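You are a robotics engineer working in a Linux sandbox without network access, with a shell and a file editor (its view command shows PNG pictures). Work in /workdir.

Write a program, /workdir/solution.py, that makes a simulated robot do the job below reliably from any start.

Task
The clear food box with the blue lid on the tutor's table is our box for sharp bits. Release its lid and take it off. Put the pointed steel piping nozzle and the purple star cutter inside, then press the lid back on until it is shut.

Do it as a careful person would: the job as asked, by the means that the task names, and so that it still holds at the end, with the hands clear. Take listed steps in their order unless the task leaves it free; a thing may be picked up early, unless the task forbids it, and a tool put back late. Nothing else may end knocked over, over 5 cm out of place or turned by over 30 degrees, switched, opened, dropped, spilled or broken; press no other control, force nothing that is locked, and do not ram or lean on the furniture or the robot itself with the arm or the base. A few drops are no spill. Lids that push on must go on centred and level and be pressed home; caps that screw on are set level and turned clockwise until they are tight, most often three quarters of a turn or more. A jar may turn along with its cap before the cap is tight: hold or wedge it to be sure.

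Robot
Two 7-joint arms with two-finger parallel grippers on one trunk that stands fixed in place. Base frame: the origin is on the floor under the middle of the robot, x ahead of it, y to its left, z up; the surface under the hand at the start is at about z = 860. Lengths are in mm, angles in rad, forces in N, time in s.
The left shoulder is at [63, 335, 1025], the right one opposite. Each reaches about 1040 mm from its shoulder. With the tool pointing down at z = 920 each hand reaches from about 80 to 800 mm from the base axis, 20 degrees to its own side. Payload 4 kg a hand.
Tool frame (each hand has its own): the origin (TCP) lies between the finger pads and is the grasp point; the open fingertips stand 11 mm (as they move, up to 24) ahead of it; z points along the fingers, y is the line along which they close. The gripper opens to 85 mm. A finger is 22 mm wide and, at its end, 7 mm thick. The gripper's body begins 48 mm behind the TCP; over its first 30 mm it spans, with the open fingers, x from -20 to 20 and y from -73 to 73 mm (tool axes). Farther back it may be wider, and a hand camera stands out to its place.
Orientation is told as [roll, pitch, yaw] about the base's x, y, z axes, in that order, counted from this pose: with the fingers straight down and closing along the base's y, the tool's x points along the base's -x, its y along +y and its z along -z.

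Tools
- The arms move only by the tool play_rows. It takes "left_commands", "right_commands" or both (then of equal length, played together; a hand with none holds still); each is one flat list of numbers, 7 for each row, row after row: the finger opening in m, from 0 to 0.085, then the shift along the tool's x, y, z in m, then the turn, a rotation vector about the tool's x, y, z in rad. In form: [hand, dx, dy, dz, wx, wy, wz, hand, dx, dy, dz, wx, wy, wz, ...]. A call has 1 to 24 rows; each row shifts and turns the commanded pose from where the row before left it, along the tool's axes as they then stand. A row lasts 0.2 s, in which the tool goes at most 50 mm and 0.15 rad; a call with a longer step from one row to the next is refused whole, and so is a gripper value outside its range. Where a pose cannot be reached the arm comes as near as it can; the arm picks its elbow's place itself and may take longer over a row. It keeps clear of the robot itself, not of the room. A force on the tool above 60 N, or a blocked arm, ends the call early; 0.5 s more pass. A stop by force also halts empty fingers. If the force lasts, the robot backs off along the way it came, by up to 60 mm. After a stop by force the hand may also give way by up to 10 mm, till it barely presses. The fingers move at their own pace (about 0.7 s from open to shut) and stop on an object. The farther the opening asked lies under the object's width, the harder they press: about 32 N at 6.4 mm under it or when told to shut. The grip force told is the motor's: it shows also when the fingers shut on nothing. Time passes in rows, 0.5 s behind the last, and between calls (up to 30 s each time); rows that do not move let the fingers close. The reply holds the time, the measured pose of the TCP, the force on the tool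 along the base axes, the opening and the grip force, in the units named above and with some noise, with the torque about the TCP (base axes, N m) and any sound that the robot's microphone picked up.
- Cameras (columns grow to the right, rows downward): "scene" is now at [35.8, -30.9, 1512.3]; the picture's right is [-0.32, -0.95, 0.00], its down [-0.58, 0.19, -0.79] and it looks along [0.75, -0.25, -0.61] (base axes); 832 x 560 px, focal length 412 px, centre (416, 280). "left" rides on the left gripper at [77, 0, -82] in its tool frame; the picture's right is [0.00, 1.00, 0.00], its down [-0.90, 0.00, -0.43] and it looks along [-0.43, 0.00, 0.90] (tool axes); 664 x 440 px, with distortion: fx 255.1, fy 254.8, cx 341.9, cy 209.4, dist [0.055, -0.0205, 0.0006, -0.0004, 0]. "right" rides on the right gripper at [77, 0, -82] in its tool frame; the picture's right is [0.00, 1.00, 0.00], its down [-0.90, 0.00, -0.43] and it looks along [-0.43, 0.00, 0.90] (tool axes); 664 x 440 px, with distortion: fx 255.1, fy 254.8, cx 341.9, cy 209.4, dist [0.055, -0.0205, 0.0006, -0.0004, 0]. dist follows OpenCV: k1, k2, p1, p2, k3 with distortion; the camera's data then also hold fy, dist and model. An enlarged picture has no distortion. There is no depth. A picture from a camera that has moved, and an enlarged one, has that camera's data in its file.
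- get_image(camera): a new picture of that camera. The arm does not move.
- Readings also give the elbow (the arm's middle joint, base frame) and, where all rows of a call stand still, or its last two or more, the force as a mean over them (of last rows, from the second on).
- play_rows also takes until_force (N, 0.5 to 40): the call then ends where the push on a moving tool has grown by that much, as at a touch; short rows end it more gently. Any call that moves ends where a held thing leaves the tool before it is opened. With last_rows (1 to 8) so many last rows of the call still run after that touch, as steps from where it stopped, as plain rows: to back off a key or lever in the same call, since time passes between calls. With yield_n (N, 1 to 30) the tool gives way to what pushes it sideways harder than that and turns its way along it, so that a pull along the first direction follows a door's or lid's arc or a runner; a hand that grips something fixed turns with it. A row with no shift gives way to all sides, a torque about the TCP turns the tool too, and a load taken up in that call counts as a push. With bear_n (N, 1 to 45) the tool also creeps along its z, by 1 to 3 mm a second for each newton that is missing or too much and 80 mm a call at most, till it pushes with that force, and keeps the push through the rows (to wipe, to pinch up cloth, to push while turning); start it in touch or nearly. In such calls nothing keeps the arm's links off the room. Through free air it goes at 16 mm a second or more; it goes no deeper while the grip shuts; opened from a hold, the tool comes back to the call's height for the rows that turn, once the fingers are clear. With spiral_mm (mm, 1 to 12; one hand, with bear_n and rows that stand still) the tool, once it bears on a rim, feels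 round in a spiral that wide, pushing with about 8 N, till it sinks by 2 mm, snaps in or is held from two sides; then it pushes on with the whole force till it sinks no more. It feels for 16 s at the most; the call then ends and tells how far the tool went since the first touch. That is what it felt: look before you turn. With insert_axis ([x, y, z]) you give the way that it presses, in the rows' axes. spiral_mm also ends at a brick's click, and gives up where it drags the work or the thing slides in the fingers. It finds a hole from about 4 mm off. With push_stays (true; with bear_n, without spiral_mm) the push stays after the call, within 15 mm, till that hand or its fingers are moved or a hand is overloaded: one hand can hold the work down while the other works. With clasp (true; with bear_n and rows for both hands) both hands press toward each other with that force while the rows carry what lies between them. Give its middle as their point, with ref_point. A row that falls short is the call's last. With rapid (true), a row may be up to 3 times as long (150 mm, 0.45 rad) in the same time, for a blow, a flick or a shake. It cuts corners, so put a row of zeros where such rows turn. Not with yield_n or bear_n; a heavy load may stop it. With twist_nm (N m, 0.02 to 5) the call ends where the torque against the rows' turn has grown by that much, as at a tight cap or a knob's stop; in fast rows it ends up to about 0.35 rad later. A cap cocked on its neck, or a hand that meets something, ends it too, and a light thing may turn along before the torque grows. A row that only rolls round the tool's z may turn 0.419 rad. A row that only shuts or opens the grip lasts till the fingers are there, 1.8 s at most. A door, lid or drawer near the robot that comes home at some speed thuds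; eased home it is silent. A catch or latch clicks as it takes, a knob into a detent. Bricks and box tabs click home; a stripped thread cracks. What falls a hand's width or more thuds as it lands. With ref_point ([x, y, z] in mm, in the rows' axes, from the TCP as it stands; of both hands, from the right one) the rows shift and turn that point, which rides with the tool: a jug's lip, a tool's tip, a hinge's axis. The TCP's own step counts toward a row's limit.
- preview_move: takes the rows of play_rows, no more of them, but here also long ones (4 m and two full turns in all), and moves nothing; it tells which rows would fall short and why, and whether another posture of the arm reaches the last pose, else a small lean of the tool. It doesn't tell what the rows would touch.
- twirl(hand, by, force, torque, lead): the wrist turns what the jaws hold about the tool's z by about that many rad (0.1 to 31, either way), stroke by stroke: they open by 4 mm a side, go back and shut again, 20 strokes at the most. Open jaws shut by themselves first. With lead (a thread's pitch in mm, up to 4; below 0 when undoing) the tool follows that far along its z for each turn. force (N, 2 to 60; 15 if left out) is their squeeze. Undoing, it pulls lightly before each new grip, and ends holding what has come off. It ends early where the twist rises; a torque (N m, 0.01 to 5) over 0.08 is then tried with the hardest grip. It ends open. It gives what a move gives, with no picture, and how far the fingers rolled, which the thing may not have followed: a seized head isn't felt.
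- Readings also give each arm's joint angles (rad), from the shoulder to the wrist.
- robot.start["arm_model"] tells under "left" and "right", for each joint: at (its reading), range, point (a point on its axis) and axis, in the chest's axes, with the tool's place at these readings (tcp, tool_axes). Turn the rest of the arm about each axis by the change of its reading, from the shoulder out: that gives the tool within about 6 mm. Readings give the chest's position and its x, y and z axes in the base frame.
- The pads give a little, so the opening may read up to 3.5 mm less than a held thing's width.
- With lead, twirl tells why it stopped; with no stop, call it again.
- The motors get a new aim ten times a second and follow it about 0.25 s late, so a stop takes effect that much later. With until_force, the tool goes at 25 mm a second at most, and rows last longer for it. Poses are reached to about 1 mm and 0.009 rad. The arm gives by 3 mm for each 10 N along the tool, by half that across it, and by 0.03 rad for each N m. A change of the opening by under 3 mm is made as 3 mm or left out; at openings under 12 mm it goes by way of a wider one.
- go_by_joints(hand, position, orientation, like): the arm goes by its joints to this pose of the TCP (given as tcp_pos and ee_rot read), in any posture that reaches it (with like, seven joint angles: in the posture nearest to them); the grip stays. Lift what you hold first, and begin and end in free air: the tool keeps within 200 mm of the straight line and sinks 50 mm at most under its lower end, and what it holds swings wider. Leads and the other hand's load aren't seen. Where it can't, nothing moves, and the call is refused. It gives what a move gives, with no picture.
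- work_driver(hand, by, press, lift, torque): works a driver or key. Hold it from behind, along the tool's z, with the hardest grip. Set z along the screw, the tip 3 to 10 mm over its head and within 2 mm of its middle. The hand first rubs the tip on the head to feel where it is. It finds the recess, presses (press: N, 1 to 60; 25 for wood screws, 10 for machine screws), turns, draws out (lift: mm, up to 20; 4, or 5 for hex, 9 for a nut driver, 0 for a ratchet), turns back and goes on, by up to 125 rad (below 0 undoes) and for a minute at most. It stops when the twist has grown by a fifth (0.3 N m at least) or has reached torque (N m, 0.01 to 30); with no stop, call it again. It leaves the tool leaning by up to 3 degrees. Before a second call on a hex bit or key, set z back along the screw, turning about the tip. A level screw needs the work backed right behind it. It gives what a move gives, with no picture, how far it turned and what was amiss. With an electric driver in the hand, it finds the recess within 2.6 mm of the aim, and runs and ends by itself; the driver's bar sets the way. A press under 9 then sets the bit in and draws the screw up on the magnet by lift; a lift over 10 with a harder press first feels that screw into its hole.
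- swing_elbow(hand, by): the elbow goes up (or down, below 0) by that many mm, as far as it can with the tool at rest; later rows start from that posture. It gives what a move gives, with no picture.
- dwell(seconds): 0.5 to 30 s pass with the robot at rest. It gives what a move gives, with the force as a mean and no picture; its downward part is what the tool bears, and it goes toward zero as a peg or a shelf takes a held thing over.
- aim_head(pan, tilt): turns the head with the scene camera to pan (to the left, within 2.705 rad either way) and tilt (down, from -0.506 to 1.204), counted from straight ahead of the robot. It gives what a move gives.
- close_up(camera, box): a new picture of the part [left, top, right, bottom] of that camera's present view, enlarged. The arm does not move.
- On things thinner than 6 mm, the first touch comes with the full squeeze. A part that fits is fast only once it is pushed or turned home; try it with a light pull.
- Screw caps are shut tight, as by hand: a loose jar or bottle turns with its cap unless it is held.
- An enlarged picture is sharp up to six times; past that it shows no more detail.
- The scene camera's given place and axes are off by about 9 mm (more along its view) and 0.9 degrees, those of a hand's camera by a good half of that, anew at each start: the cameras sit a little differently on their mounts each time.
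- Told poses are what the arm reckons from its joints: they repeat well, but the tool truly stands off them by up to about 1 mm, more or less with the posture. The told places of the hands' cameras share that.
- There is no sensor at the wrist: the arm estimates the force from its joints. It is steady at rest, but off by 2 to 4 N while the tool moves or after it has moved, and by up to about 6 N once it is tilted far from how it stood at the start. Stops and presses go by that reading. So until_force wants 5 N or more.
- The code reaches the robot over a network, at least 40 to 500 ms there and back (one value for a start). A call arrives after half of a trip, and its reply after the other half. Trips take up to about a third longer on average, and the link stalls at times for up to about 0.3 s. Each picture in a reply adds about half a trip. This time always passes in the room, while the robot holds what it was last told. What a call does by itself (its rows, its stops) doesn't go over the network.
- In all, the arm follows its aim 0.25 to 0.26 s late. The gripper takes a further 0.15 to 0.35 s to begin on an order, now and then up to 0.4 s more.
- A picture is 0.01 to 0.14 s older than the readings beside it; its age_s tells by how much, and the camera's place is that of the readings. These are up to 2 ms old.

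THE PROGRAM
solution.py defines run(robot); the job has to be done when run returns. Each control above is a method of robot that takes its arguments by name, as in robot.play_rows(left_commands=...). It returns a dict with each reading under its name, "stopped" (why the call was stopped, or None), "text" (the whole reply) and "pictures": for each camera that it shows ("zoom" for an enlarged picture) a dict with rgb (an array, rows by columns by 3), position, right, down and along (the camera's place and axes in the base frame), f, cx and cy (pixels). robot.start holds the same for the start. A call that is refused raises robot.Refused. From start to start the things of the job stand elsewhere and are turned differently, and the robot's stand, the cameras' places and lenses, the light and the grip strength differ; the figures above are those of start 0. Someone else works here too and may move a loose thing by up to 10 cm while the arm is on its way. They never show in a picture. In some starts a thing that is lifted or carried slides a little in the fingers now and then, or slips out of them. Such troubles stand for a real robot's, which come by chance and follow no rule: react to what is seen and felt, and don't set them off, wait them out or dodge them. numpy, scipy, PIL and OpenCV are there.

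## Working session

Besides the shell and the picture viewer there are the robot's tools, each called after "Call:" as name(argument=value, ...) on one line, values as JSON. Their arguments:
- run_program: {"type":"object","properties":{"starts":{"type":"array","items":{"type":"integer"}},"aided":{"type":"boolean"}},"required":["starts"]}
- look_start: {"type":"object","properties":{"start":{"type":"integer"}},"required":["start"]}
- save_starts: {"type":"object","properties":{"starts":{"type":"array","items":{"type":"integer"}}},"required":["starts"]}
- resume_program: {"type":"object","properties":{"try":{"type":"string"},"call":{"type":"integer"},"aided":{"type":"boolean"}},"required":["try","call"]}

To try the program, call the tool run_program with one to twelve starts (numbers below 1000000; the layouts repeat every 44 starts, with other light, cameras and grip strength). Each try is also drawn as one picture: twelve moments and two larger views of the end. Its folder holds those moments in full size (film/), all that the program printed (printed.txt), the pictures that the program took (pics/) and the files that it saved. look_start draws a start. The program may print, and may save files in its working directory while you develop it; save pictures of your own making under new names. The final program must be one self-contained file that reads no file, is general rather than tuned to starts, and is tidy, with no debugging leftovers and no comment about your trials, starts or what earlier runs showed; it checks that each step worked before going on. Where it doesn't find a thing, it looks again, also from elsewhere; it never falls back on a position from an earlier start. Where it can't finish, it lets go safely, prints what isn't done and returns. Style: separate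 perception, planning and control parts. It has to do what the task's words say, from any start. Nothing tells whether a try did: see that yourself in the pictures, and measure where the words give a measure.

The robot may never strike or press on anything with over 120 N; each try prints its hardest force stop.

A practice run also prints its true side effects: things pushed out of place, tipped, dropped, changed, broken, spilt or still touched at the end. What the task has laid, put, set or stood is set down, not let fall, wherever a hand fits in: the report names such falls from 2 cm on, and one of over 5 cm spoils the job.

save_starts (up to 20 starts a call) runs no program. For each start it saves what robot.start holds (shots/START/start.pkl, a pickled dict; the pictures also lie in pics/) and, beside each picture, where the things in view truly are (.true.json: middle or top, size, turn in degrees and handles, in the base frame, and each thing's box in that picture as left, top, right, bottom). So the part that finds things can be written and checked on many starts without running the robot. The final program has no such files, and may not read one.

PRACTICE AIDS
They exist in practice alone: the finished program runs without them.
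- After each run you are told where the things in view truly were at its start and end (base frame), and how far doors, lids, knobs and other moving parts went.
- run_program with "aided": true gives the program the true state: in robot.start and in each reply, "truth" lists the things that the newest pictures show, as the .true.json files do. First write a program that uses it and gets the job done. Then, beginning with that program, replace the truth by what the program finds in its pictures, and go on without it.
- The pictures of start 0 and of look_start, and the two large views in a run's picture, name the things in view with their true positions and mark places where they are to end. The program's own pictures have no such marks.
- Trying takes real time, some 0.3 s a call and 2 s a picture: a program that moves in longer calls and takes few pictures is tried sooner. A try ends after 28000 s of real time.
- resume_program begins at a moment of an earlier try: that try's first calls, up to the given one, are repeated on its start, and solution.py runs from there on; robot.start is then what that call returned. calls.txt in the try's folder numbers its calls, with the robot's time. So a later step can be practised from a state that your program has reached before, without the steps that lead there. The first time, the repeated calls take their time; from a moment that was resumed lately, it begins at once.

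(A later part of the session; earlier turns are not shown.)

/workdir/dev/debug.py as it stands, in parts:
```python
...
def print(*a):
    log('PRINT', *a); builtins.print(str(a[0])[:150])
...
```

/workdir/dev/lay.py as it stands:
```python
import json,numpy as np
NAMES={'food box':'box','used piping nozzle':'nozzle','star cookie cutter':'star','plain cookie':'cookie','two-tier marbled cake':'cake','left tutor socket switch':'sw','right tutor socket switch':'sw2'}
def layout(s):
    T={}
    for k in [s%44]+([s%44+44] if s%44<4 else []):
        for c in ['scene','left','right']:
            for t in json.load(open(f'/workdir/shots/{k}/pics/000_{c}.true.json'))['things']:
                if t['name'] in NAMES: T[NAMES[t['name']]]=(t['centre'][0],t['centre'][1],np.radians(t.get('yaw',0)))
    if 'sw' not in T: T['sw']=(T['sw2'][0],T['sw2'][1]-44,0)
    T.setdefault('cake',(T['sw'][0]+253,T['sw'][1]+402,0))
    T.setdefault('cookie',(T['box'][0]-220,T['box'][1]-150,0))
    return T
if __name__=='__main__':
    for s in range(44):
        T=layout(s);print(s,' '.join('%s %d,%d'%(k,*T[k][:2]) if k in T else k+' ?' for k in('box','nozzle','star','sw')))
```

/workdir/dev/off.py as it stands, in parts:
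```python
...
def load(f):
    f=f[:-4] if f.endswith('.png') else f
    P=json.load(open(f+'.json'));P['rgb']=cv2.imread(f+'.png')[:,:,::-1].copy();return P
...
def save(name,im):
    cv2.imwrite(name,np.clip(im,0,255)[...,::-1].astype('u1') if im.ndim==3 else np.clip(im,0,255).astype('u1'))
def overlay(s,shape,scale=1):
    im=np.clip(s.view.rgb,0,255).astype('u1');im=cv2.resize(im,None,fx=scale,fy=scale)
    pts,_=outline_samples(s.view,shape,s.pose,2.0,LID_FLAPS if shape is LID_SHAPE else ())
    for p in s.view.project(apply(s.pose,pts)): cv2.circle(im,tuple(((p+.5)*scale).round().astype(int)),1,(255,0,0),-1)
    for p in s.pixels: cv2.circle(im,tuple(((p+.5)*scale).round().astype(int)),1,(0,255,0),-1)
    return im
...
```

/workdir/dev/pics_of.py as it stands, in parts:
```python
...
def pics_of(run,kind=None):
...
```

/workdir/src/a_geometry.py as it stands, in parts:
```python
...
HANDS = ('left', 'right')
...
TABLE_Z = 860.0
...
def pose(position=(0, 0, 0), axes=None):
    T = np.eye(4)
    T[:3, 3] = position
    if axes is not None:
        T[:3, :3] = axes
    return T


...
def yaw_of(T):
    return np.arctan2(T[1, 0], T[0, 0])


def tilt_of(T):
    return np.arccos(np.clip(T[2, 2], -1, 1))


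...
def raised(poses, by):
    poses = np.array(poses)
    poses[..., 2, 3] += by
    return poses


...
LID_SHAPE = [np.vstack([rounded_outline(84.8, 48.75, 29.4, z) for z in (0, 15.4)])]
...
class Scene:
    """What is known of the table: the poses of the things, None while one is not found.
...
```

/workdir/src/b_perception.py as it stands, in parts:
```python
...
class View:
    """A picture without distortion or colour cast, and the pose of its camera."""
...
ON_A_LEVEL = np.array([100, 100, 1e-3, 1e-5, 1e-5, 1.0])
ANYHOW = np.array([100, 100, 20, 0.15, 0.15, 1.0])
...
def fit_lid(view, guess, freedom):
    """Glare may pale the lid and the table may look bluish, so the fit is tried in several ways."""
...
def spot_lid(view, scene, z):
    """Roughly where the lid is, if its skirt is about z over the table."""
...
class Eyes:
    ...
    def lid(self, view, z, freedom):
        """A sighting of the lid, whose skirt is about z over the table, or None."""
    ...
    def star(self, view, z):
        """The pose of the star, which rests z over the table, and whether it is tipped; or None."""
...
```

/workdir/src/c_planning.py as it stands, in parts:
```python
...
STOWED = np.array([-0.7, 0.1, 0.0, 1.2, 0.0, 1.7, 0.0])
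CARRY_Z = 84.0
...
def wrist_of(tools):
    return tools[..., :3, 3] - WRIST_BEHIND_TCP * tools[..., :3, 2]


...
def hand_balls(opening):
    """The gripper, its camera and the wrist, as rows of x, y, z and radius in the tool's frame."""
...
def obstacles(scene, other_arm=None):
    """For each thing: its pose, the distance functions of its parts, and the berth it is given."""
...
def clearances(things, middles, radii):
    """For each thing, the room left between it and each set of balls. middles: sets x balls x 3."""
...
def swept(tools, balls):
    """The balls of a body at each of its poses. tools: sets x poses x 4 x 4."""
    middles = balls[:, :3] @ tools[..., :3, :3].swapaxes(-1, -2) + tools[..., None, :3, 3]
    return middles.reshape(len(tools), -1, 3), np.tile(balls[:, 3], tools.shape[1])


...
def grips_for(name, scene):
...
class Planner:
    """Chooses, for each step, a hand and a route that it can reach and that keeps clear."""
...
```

```bash
cd /workdir; head -40 runs/032_start16/log.txt | grep -v go_b | cut -c1-170; echo; head -30 runs/032_start19/log.txt | grep -v go_b| cut -c1-170; cat dev/off.py dev/pics_of.py dev/mont.py; ls shots | wc -l
```

```text
  17.4 >> survey #4
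  17.4       fit lid [0.48, 0.48, 0.49]
  17.4  =  lid scene False  truth None
  17.4 >> search lid #6
  25.3  -  plan left cost 0.2 None [0.57, 0.48, 0.0, 1.36, 0.27, 0.96, -0.69] [0.57, 0.48, -0.01, 1.36, 0.28, 0.96, -0.7]
  25.3       fit lid [0.08, 0.08, 0.08]
  25.3  =  lid left False  truth ([785.0, -20.0, 919.0], 90.0, 0, 25)
  29.8  -  plan left cost 0.4 None [0.32, 0.74, -0.0, 0.89, 0.42, 1.54, -1.65] [0.33, 0.74, 0.04, 0.9, 0.4, 1.53, -1.63]
  29.8       fit lid []
  29.8  =  lid left False  truth ([785.0, -20.0, 919.0], 90.0, 0, 30)
  43.3  -  plan right cost 0.1 None [0.25, 0.33, 0.0, 1.59, 0.14, 0.82, -0.33] [0.24, 0.33, -0.02, 1.59, 0.16, 0.82, -0.35]
  43.3       fit lid [0.05, 0.05, 0.04]
  43.3  =  lid right False  truth ([785.0, -20.0, 919.0], 90.0, 0, 43)
  46.7  -  plan right cost 0.2 None [0.82, 0.11, -0.0, 1.88, 0.02, 0.73, -0.05] [0.8, 0.11, -0.03, 1.88, 0.02, 0.73, -0.05]
  46.7       fit lid []
  46.7  =  lid right False  truth ([785.0, -20.0, 919.0], 90.0, 0, 47)
  50.3  -  plan right cost 0.4 None [0.84, 0.69, -0.5, 1.07, 0.42, 1.04, -0.26] [0.85, 0.69, -0.48, 1.07, 0.4, 1.04, -0.25]
  50.3       fit lid []
  50.3  =  lid right False  truth ([785.0, -20.0, 919.0], 90.0, 0, 47)
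  54.2  -  plan right cost 0.2 None [0.43, -0.09, -0.0, 1.99, 0.13, 0.99, -0.49] [0.35, -0.09, -0.07, 1.99, 0.12, 1.0, -0.48]
  54.2       fit lid []
  54.2  =  lid right False  truth ([785.0, -20.0, 919.0], 90.0, 0, 47)
  54.2 PRINT Trouble: the lid is not to be found.
  54.2 >> let_go #24
  59.5 >> survey #27
  59.5       fit lid [0.48, 0.48, 0.48]
  59.5  =  lid scene False  truth ([785.0, -20.0, 919.0], 90.0, 0, 47)

  20.8 >> survey #7
  20.8       fit lid [0.48, 0.48, 0.48]
  20.8  =  lid scene False  truth ([680.0, -155.0, 919.0], 90.0, 0, 9)
  20.8 >> search lid #9
  29.2  -  plan left cost 0.1 None [0.5, 0.46, 0.0, 1.39, 0.24, 0.93, -0.6] [0.5, 0.46, 0.0, 1.38, 0.24, 0.94, -0.6]
  29.2       fit lid [0.16, 0.16, 0.16]
  29.2  =  lid left False  truth ([680.0, -155.0, 919.0], 90.0, 0, 29)
  35.0  -  plan left cost 0.4 None [0.36, 0.76, 0.0, 0.96, 0.57, 1.5, -1.74] [0.38, 0.76, 0.04, 0.97, 0.54, 1.48, -1.72]
  35.0       fit lid []
  35.0  =  lid left False  truth ([680.0, -155.0, 919.0], 90.0, 0, 35)
  50.0  -  plan right cost 0.1 None [0.32, 0.38, -0.0, 1.51, 0.17, 0.86, -0.41] [0.32, 0.39, -0.02, 1.5, 0.19, 0.86, -0.42]
  50.0       fit lid [0.49, 0.49, 0.49]
  50.0  =  lid right False  truth ([680.0, -155.0, 919.0], 90.0, 0, 50)
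  54.1  -  plan right cost 0.2 None [0.86, 0.19, -0.0, 1.78, 0.04, 0.75, -0.1] [0.83, 0.19, -0.03, 1.78, 0.06, 0.75, -0.11]
  54.1       fit lid []
  54.1  =  lid right False  truth ([680.0, -155.0, 919.0], 90.0, 0, 54)
import sys,json,glob,pickle,time
sys.path.insert(0,'/workdir/dev')
for _f in sorted(glob.glob('/workdir/src/[a-z]_*.py')): exec(compile(open(_f).read(),_f,'exec'))
from lay import layout
np.set_printoptions(suppress=True,precision=2,linewidth=170)
def load(f):
    f=f[:-4] if f.endswith('.png') else f
    P=json.load(open(f+'.json'));P['rgb']=cv2.imread(f+'.png')[:,:,::-1].copy();return P
def true_scene(s):
    T=layout(s);u=lambda n,z=0: upright(T[n][0],T[n][1],860+z,T[n][2])
    return Scene(table=upright(T['sw'][0]+253,T['sw'][1]+17,860),box=u('box'),lid=u('box',51),nozzle=u('nozzle'),star=u('star'),cookie=u('cookie'),cake=u('cake'))
def start_of(f): return int(f.split('_start')[1].split('/')[0].split('_')[0])
def save(name,im):
    cv2.imwrite(name,np.clip(im,0,255)[...,::-1].astype('u1') if im.ndim==3 else np.clip(im,0,255).astype('u1'))
def overlay(s,shape,scale=1):
    im=np.clip(s.view.rgb,0,255).astype('u1');im=cv2.resize(im,None,fx=scale,fy=scale)
    pts,_=outline_samples(s.view,shape,s.pose,2.0,LID_FLAPS if shape is LID_SHAPE else ())
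    for p in s.view.project(apply(s.pose,pts)): cv2.circle(im,tuple(((p+.5)*scale).round().astype(int)),1,(255,0,0),-1)
    for p in s.pixels: cv2.circle(im,tuple(((p+.5)*scale).round().astype(int)),1,(0,255,0),-1)
    return im
def mount(*v): return nudge(np.array(v)/[1,1,1,1000,1000,1000])
"""pics_of(run, kind): (meta, wide picture file, [zoom files after it])"""
import glob,json,pickle,numpy as np
def pics_of(run,kind=None):
    fs=sorted(glob.glob(run+'/pics/*.json'),key=lambda f:int(f.split('/')[-1].split('_')[0])); fs=[f for f in fs if '.true' not in f]
    J=[json.load(open(f)) for f in fs]; k=0; last=None; calls=open(run+'/calls.txt').read()
    M=pickle.load(open(run+'/meta.pkl','rb'))
    if M and 'key' in M[0]:
        import cv2,os
        if not os.path.exists(run+'/keys.pkl'): pickle.dump({int(cv2.imread(f[:-5]+'.png').astype(np.int64).sum()):f[:-5]+'.png' for f in fs},open(run+'/keys.pkl','wb'))
        K=pickle.load(open(run+'/keys.pkl','rb'))
    for m in M:
        if 'key' in m:
            if kind in (None,m['kind']) and m['key'] in K: yield m,K[m['key']],[K[z] for z in m['zoom_keys'] if z in K]
            continue
        for i in range(k,len(fs)):
            if m['camera'] in fs[i].split('/')[-1] and np.abs(np.array(J[i]['position'])-m['told'][:3,3]).max()<0.02 and np.abs(np.array(J[i]['along'])-m['told'][:3,2]).max()<1e-3:
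                k=i;break
        else: continue
        z=[]
        for f in fs[k+1:]:
            if 'zoom' not in f: break
            z.append(f[:-5]+'.png')
        if kind in (None,m['kind']): yield m,fs[k][:-5]+'.png',z
import sys,cv2,numpy as np
def montage(files,cols,scale,out):
    import os
    if os.path.exists(out): os.remove(out)
    ims=[cv2.resize(cv2.imread(f),None,fx=scale,fy=scale,interpolation=cv2.INTER_AREA) for f in files]
    h=max(i.shape[0] for i in ims);w=max(i.shape[1] for i in ims)
    rows=(len(ims)+cols-1)//cols
    M=np.zeros((rows*h,cols*w,3),np.uint8)
    for k,i in enumerate(ims):
        M[k//cols*h:k//cols*h+i.shape[0],k%cols*w:k%cols*w+i.shape[1]]=i
    cv2.imwrite(out,M)
if __name__=='__main__':
    montage(sys.argv[4:],int(sys.argv[2]),float(sys.argv[3]),sys.argv[1])
48
```

```bash
cd /workdir; cat > /tmp/t1.py <<'EOF'
from off import *
from pics_of import *
ims=[]
for run in ('runs/032_start16','runs/032_start19'):
    for k,(m,w,z) in enumerate(pics_of(run,'lid')):
        if k>3: break
        sc=Scene(**m['scene'])
        v=View(m['camera'],load(w),m['mount'],sc.table)
        g=spot_lid(v,sc,51)
        out=[m['camera'], None if g is None else (g[:3,3].round(), round(np.degrees(yaw_of(g))))]
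        if g is not None:
            for fr in (ON_A_LEVEL,ANYHOW):
                s=fit_lid(v,g,fr); out.append((s.pose[:3,3].round(),round(np.degrees(tilt_of(s.pose)),1),round(s.support,2)))
                if z:
                    s=fit_lid(View(m['camera'],load(z[0]),m['mount'],sc.table),s.pose,fr); out.append(round(s.support,2))
            if k<2: ims.append(cv2.resize(overlay(fit_lid(v,g,ON_A_LEVEL),LID_SHAPE),(664,440)))
        print(run,k,out)
save('/tmp/o.png',np.vstack([np.hstack(ims[:2]),np.hstack(ims[2:4])]))
EOF
./py /tmp/t1.py
```

```text
runs/032_start16 0 ['scene', (array([782., -16., 911.]), 90), (array([785., -18., 911.]), np.float64(0.0), np.float64(0.65)), np.float64(0.49), (array([805., -17., 896.]), np.float64(3.0), np.float64(0.96)), np.float64(0.96)]
runs/032_start16 1 ['left', (array([762., -12., 911.]), 96), (array([753.,  -8., 911.]), np.float64(0.0), np.float64(0.35)), np.float64(0.08), (array([778., -19., 889.]), np.float64(16.0), np.float64(0.69)), np.float64(0.6)]
runs/032_start16 2 ['left', None]
runs/032_start16 3 ['right', (array([758., -44., 911.]), 84), (array([752., -42., 911.]), np.float64(0.0), np.float64(0.25)), np.float64(0.05), (array([787., -11., 887.]), np.float64(27.0), np.float64(0.66)), np.float64(0.39)]
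runs/032_start19 0 ['scene', (array([ 650., -164.,  911.]), 90), (array([ 657., -161.,  911.]), np.float64(0.0), np.float64(0.5)), np.float64(0.48), (array([ 666., -167.,  898.]), np.float64(4.7), np.float64(0.98)), np.float64(0.88)]
runs/032_start19 1 ['left', (array([682., -96., 911.]), 96), (array([684., -94., 911.]), np.float64(0.0), np.float64(0.17)), np.float64(0.16), (array([684., -82., 906.]), np.float64(1.1), np.float64(0.34)), np.float64(0.34)]
runs/032_start19 2 ['left', None]
runs/032_start19 3 ['right', (array([ 682., -156.,  911.]), 90), (array([ 678., -151.,  911.]), np.float64(0.0), np.float64(0.45)), np.float64(0.49), (array([ 680., -158.,  925.]), np.float64(0.6), np.float64(1.0)), np.float64(1.0)]
```

View /tmp/o.png

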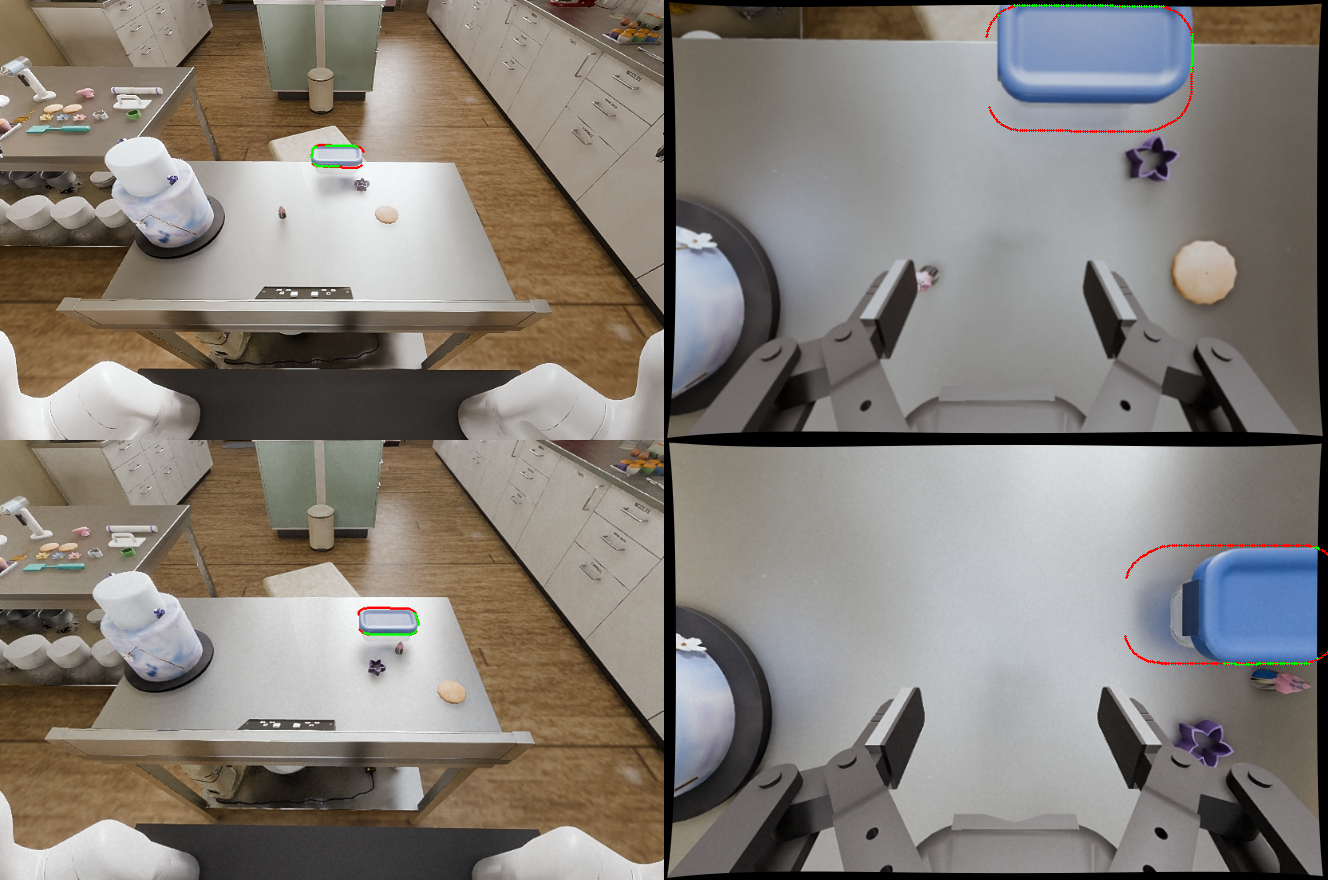

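```bash
cd /workdir; cat dev/plansim.py; cat dev/lay.py; cat > /tmp/t2.py <<'EOF'
from off import *
M=pickle.load(open('runs/032_start14/meta.pkl','rb'))
st=pickle.load(open('shots/14/start.pkl','rb'))
m=[m for m in M if m['kind']=='lid' and m['t']>180][0]
sc=Scene(**m['scene']); print(sc.lid, sc.box, sc.nozzle[:3,3], sc.star[:3,3], sc.cake[:3,3])
P=Planner(st,lambda h:STOWED)
things=obstacles(replace(sc,lid=None))
g=grips_for('lid',sc)
for t in g.turns:
  for w in g.ways:
    r=(sc.lid@t@w[:3]); r=np.concatenate([r,raised(r[2:],TABLE_Z+CARRY_Z-sc.lid[2,3])])
    for hand in HANDS:
        arm=P.arms[hand]
        print(hand, np.linalg.norm(wrist_of(r)-arm.shoulder,axis=-1).round(), end=' ')
    rooms=clearances(list(things.values()),*swept(r[None],hand_balls(22)))
    print(dict(zip(things,rooms[:,0].round())))
EOF
./py /tmp/t2.py
```

```text
exec(open('/workdir/dev/off.py').read())
def desc(p):
    if p is None: return 'NONE'
    T=p.poses[min(2,len(p.poses)-1)];return '%s c%.1f dip%.2f'%(p.hand[0].upper(),p.cost,np.arcsin(-T[2,2]))
def sim(s):
    st=pickle.load(open(f'/workdir/shots/{s}/start.pkl','rb'));S=true_scene(s)
    Q={h:STOWED.copy() for h in HANDS};P=Planner(st,lambda h:Q[h]);out=[];t0=time.time()
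    def go(p,sc,oa=None,k=-1):
        if p is None: return
        w=P.way(p.hand,p.postures[0],85,sc,oa)
        if w is None or len(w)>1: out.append('<way %s>'%(w and len(w)))
        Q[p.hand]=p.postures[k]
    def stow(h,sc):
        w=P.way(h,STOWED,85,sc)
        if w is None or len(w)>1: out.append('<stow %s>'%(w and len(w)))
        Q[h]=STOWED.copy()
    for h in HANDS:
        p=P.views(S,S.lid[:3,3]+[0,0,10],130,(-1.1,0,1.1),(h,));out.append('v '+desc(p));go(p,S);stow(h,S)
    pair=P.opening(S)
    if pair is None:
        for names in (['nozzle'],['star'],['nozzle','star']):
            pair=P.opening(replace(S,**{n:None for n in names}))
            if pair: break
        else: return out+['NO OPEN']
        free=np.vstack([swept(p.poses[None],hand_balls(85))[0][0] for p in pair])
        for n in names:
            p=P.transfer(S,n,*spots_on_table(S,n,np.radians(np.arange(0,360,45)),free));out.append('ASIDE '+n+' '+desc(p))
            if p is None: return out
            go(p,S);setattr(S,n,p.spot);stow(p.hand,S)
        pair=P.opening(S)
        if pair is None: return out+['NO OPEN2']
    hold,pinch=pair;out.append('hold '+desc(hold)+' %.2f'%(yaw_of(hold.spot)-np.pi/2));out.append('pinch '+desc(pinch)+' q7=%.1f'%pinch.postures[2,6])
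    go(hold,S,k=0);S.box=hold.spot;S.lid=raised(S.box,51);go(pinch,S,P.arm_balls(hold.hand,hold.postures[-1]));stow(hold.hand,S)
    S.lid=raised(S.lid,35);side=turn() if pinch.choice<2 else turn(z=np.pi);S.lid=S.lid@side
    p=P.transfer(S,'lid',*spots_on_table(S,'lid',yaw_of(S.lid)+np.arange(-3,4)*0.35),hands=(pinch.hand,),held=side@pinch.grip)
    out.append('park '+desc(p))
    if p is None: return out
    out.append(str((p.spot-S.box)[:2,3].round()));S.lid=p.spot;Q[p.hand]=STOWED.copy()
    for n in ('nozzle','star','lid'):
        p=P.transfer(S,n,*spots_in_box(S,n),to_box=True);out.append(n[:3]+' '+desc(p)+(str((inverse(S.box)@p.spot)[:2,3].round()) if p else ''))
        if p is None: continue
        go(p,S);setattr(S,n,p.spot)
        if n!='lid':
            out.append('w%.0f'%clearances([obstacles(S)['walls']],*swept(p.poses[None,5:6],hand_balls(grips_for(n,S).release)))[0,0])
            stow(p.hand,S)
    p=P.press(S);out.append('press '+desc(p));out.append('%.0fs'%(time.time()-t0));return out
if __name__=='__main__':
    for s in (map(int,sys.argv[1:]) if sys.argv[1:] else range(44)): print(s,' '.join(sim(s)),flush=True)
import json,numpy as np
NAMES={'food box':'box','used piping nozzle':'nozzle','star cookie cutter':'star','plain cookie':'cookie','two-tier marbled cake':'cake','left tutor socket switch':'sw','right tutor socket switch':'sw2'}
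def layout(s):
    T={}
    for k in [s%44]+([s%44+44] if s%44<4 else []):
        for c in ['scene','left','right']:
            for t in json.load(open(f'/workdir/shots/{k}/pics/000_{c}.true.json'))['things']:
                if t['name'] in NAMES: T[NAMES[t['name']]]=(t['centre'][0],t['centre'][1],np.radians(t.get('yaw',0)))
    if 'sw' not in T: T['sw']=(T['sw2'][0],T['sw2'][1]-44,0)
    T.setdefault('cake',(T['sw'][0]+253,T['sw'][1]+402,0))
    T.setdefault('cookie',(T['box'][0]-220,T['box'][1]-150,0))
    return T
if __name__=='__main__':
    for s in range(44):
        T=layout(s);print(s,' '.join('%s %d,%d'%(k,*T[k][:2]) if k in T else k+' ?' for k in('box','nozzle','star','sw')))
[[  0.05   0.98   0.21 675.5 ]
 [ -1.     0.06  -0.06 103.37]
 [ -0.07  -0.21   0.98 915.2 ]
 [  0.     0.     0.     1.  ]] [[  0.03  -1.     0.   679.92]
 [  1.     0.03   0.   100.67]
 [  0.     0.     1.   860.  ]
 [  0.     0.     0.     1.  ]] [542.45 186.29 860.  ] [ 413.42 -222.16  860.  ] [556.63 580.55 860.  ]
left [437. 447. 458. 468.] right [525. 541. 552. 560.] {'table': np.float64(55.0), 'rail': np.float64(111.0), 'trunk': np.float64(191.0), 'cake': np.float64(276.0), 'cookie': np.float64(136.0), 'box': np.float64(1.0), 'walls': np.float64(-6.0), 'star': np.float64(280.0), 'nozzle': np.float64(72.0)}
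left [437. 447. 458. 468.] right [525. 541. 552. 560.] {'table': np.float64(55.0), 'rail': np.float64(111.0), 'trunk': np.float64(191.0), 'cake': np.float64(319.0), 'cookie': np.float64(136.0), 'box': np.float64(1.0), 'walls': np.float64(-6.0), 'star': np.float64(249.0), 'nozzle': np.float64(72.0)}
left [1075. 1007.  987.  988.] right [1142. 1078. 1059. 1060.] {'table': np.float64(24.0), 'rail': np.float64(307.0), 'trunk': np.float64(608.0), 'cake': np.float64(355.0), 'cookie': np.float64(271.0), 'box': np.float64(-10.0), 'walls': np.float64(-37.0), 'star': np.float64(405.0), 'nozzle': np.float64(171.0)}
left [1075. 1007.  987.  988.] right [1142. 1078. 1059. 1060.] {'table': np.float64(24.0), 'rail': np.float64(307.0), 'trunk': np.float64(608.0), 'cake': np.float64(324.0), 'cookie': np.float64(271.0), 'box': np.float64(-10.0), 'walls': np.float64(-37.0), 'star': np.float64(405.0), 'nozzle': np.float64(171.0)}
```

```bash
cd /workdir; grep -h 'in hand' runs/03[0-2]*/log.txt runs/029*/log.txt | sed 's/.*in hand \[//; s/\].*//' | awk '{m=0; for(i=1;i<=6;i++){a=$i<0?-$i:$i; if(a>m)m=a}; if(m>3.5) print}'; grep -h 'in hand' runs/03[0-2]*/log.txt runs/029*/log.txt | wc -l; grep -l 'left the tool' runs/*/log.txt; grep -h -B6 -A12 'left the tool' runs/032_start1[1378]/log.txt | grep -v 'fit ' | cut -c1-220 | head -60
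```

```text
 -1.1  -2.3 -23.1 -28.3   1.1   2.9
-1.4 -3.  -3.  -6.2 -0.9 -0.8
-0.2 -3.3 -0.7 -3.8 -0.1 -0. 
-1.  -3.8 -1.  -3.9  0.1  0.4
-0.9 -3.8 -0.8 -4.  -0.2 -0.4
 0.2 -3.3 -1.2 -4.  -0.   0.3
 1.5 -3.8 -1.  -4.3 -0.2  0.1
-1.  -4.7 -1.1 -4.1 -0.1  0.2
78
runs/020_start6/log.txt
runs/022_start7/log.txt
runs/026_start2/log.txt
runs/026_start3/log.txt
runs/026_start7/log.txt
runs/026_start8/log.txt
runs/032_start17/log.txt
 275.6    #175 play r 14  [658.1, 225.0, 891.1] [0.965, -0.002, -1.217] F [-5.6, 2.2, 2.9] gap 28.8  
 276.8    #176 play r 1  [659.0, 225.0, 889.5] [0.964, 0.0, -1.217] F [-2.5, 2.6, -0.8] gap 20.4  
 277.9    #177 play r 3  [659.2, 224.9, 902.3] [0.965, 0.0, -1.217] F [-2.6, 2.4, -3.0] gap 20.4  
 277.9 >> hook_lid right #177
 277.9  =  in hand [ 0.4 -1.7  1.2  1.5 -0.2  0.2] (712.3 244.0 884.3 y-69.5 t1.2) ([712.0, 246.0, 893.0], 111.0, 0, 278)
 279.4    #179 play r 4  [659.2, 225.0, 962.1] [0.965, 0.0, -1.218] F [-1.4, 2.6, -1.7] gap 20.4  
 281.2    #180 play r 14  [679.0, 154.4, 960.7] [1.056, -0.007, -1.352] F [-2.7, 2.4, -3.6] gap 0.0 STOP stopped in row 6 (right hand): the held thing left the tool; the commanded pose is now the 
 281.2 PRINT Trouble: the right hand lost what it held.
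 281.2 >> let_go #180
 284.7    #181 play r 14  [624.3, 142.6, 992.9] [1.058, -0.007, -1.351] F [-1.5, 2.1, -2.2] gap 14.7  
 285.6    #182 play r 2  [624.5, 142.1, 1022.8] [1.056, -0.007, -1.353] F [-2.5, 2.1, -2.4] gap 14.7  
 288.8    #183 go_b r 0  [616.4, -457.3, 1129.2] [0.738, 0.15, -2.855] F [-2.3, 5.7, -0.9] gap 14.7  
 292.0    #184 go_b r 0  [358.2, -579.1, 1221.5] [0.0, 0.141, 2.442] F [-0.5, 0.3, -0.1] gap 14.7  
 292.0 >> survey #184
 292.0  =  lid scene (736.9 205.6 870.0 y-53.4 t0.0)  truth ([734.0, 206.0, 878.0], 128.0, 0, 286)
 292.0  =  box scene (781.8 27.3 860.0 y89.1 t0.0)  truth ([783.0, 29.0, 890.0], 90.0, 0, 292)
 292.0 >> put_lid_on #188
```

```bash
cd /workdir; for f in runs/03[0-2]*/log.txt; do echo -n "$f: "; grep -B6 -A3 'pop' $f | grep -v 'fit\| = \|plan\|go_b' | awk '{gsub(/[\[\],]/," "); if ($0 ~ /play/) {n=0; for(i=1;i<=NF;i++) if($i=="F") n=i; printf "%s/%s/%s%s  ", $(n-4), $(n+3), $(n+5), ($0 ~ /pop/ ? "*" : "")}}'; echo; done
```

```text
runs/030_start3/log.txt: 955.7/-2.3/40.4  955.4/-2.7/40.4  929.3/-3.0/40.4  929.0/-3.3/20.8  930.7/-7.3/20.4  935.0/-3.9/20.4*  930.0/-3.2/20.4  929.3/-3.2/20.4  958.8/-2.4/20.4  
runs/030_start7/log.txt: 955.2/0.8/39.5  955.6/0.1/39.5  929.1/1.2/39.5  930.0/1.2/20.3*  932.1/0.2/20.3  934.0/-1.2/20.3  934.8/-4.8/20.3  
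runs/031_start10/log.txt: 955.0/0.9/40.0  956.4/1.1/40.0  929.2/1.0/40.0  929.7/2.6/20.5  930.2/-2.7/20.5  934.2/-0.4/20.5*  931.1/0.5/20.5  931.0/1.1/20.5  958.6/-1.0/20.5  
runs/031_start11/log.txt: 955.7/-0.5/40.3  954.7/1.1/40.3  930.3/0.3/40.3  930.5/-0.1/20.8  931.8/-3.7/20.8  935.7/-1.4/20.8*  930.4/0.1/20.8  932.4/0.3/20.5  960.1/-1.7/20.5  
runs/031_start12/log.txt: 955.1/3.1/40.5  956.1/2.8/40.5  928.9/4.1/40.5  929.8/6.2/20.8  930.3/2.4/20.5  935.8/1.5/20.5*  929.0/3.4/20.5  930.9/3.0/20.5  959.2/2.9/20.5  
runs/031_start5/log.txt: 954.7/1.6/40.5  955.9/1.5/40.5  929.4/2.8/40.5  929.5/2.5/20.8  930.7/-0.2/20.8  935.5/0.7/20.5*  929.2/2.0/20.5  931.2/2.7/20.5  957.4/2.4/20.5  
runs/031_start7/log.txt: 955.4/0.3/40.2  956.0/0.4/40.2  928.9/-0.4/40.2  929.4/0.8/20.3  929.9/-2.8/20.3  934.7/-1.1/20.3*  929.4/-0.5/20.3  931.2/0.4/20.3  958.7/0.6/20.3  
runs/031_start9/log.txt: 955.2/-1.0/40.3  955.6/0.1/40.3  929.9/-0.3/40.3  929.5/-0.1/20.4  930.6/-2.4/20.4  934.7/-1.5/20.4*  930.7/-2.4/20.4  929.9/-0.5/20.4  959.6/-1.2/20.4  
runs/032_start11/log.txt: 955.6/1.2/40.3  955.1/1.5/40.3  929.9/1.0/40.3  930.0/0.6/20.8  931.0/-3.4/20.8  935.2/-2.7/20.5*  930.1/-0.5/20.5  931.3/0.2/20.5  959.5/-1.2/20.5  
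runs/032_start13/log.txt: 955.4/-1.9/40.0  955.1/-1.5/40.0  929.9/-1.5/40.0  929.5/-1.4/20.4  930.8/-4.9/20.4  935.5/-3.6/20.4*  930.0/-4.1/20.4  930.1/-4.7/20.4  958.7/-4.8/20.4  
runs/032_start14/log.txt: 954.9/1.3/40.4  955.5/1.7/40.4  929.7/0.6/40.4  930.1/0.8/20.8  931.0/-2.0/20.8  932.4/-4.4/20.4  937.0/-1.3/20.4*  931.3/0.5/19.2  931.4/0.0/19.2  957.4/-3.3/17.2  
runs/032_start15/log.txt: 955.2/1.0/39.5  955.9/1.3/39.5  928.7/-0.2/39.5  929.0/1.1/20.8  929.6/-2.4/20.8  934.5/-1.9/20.5*  930.1/0.0/20.5  930.1/-0.3/20.5  957.3/-3.1/20.5  
runs/032_start16/log.txt: 
runs/032_start17/log.txt: 954.5/0.8/39.9  955.6/1.3/39.9  929.5/-1.2/39.9  929.3/-0.8/20.4  929.8/-4.2/20.4  935.2/-1.3/20.4*  929.3/-0.5/20.4  930.7/-2.2/20.4  959.6/-0.4/20.4  
runs/032_start18/log.txt: 955.7/0.0/39.6  955.7/-1.4/39.6  929.4/-0.8/39.6  930.3/0.4/20.4  931.1/-2.4/20.4  936.8/-3.1/20.4*  928.6/-1.2/20.4  932.0/-3.0/20.4  959.0/-2.2/20.4  
runs/032_start19/log.txt: 
```

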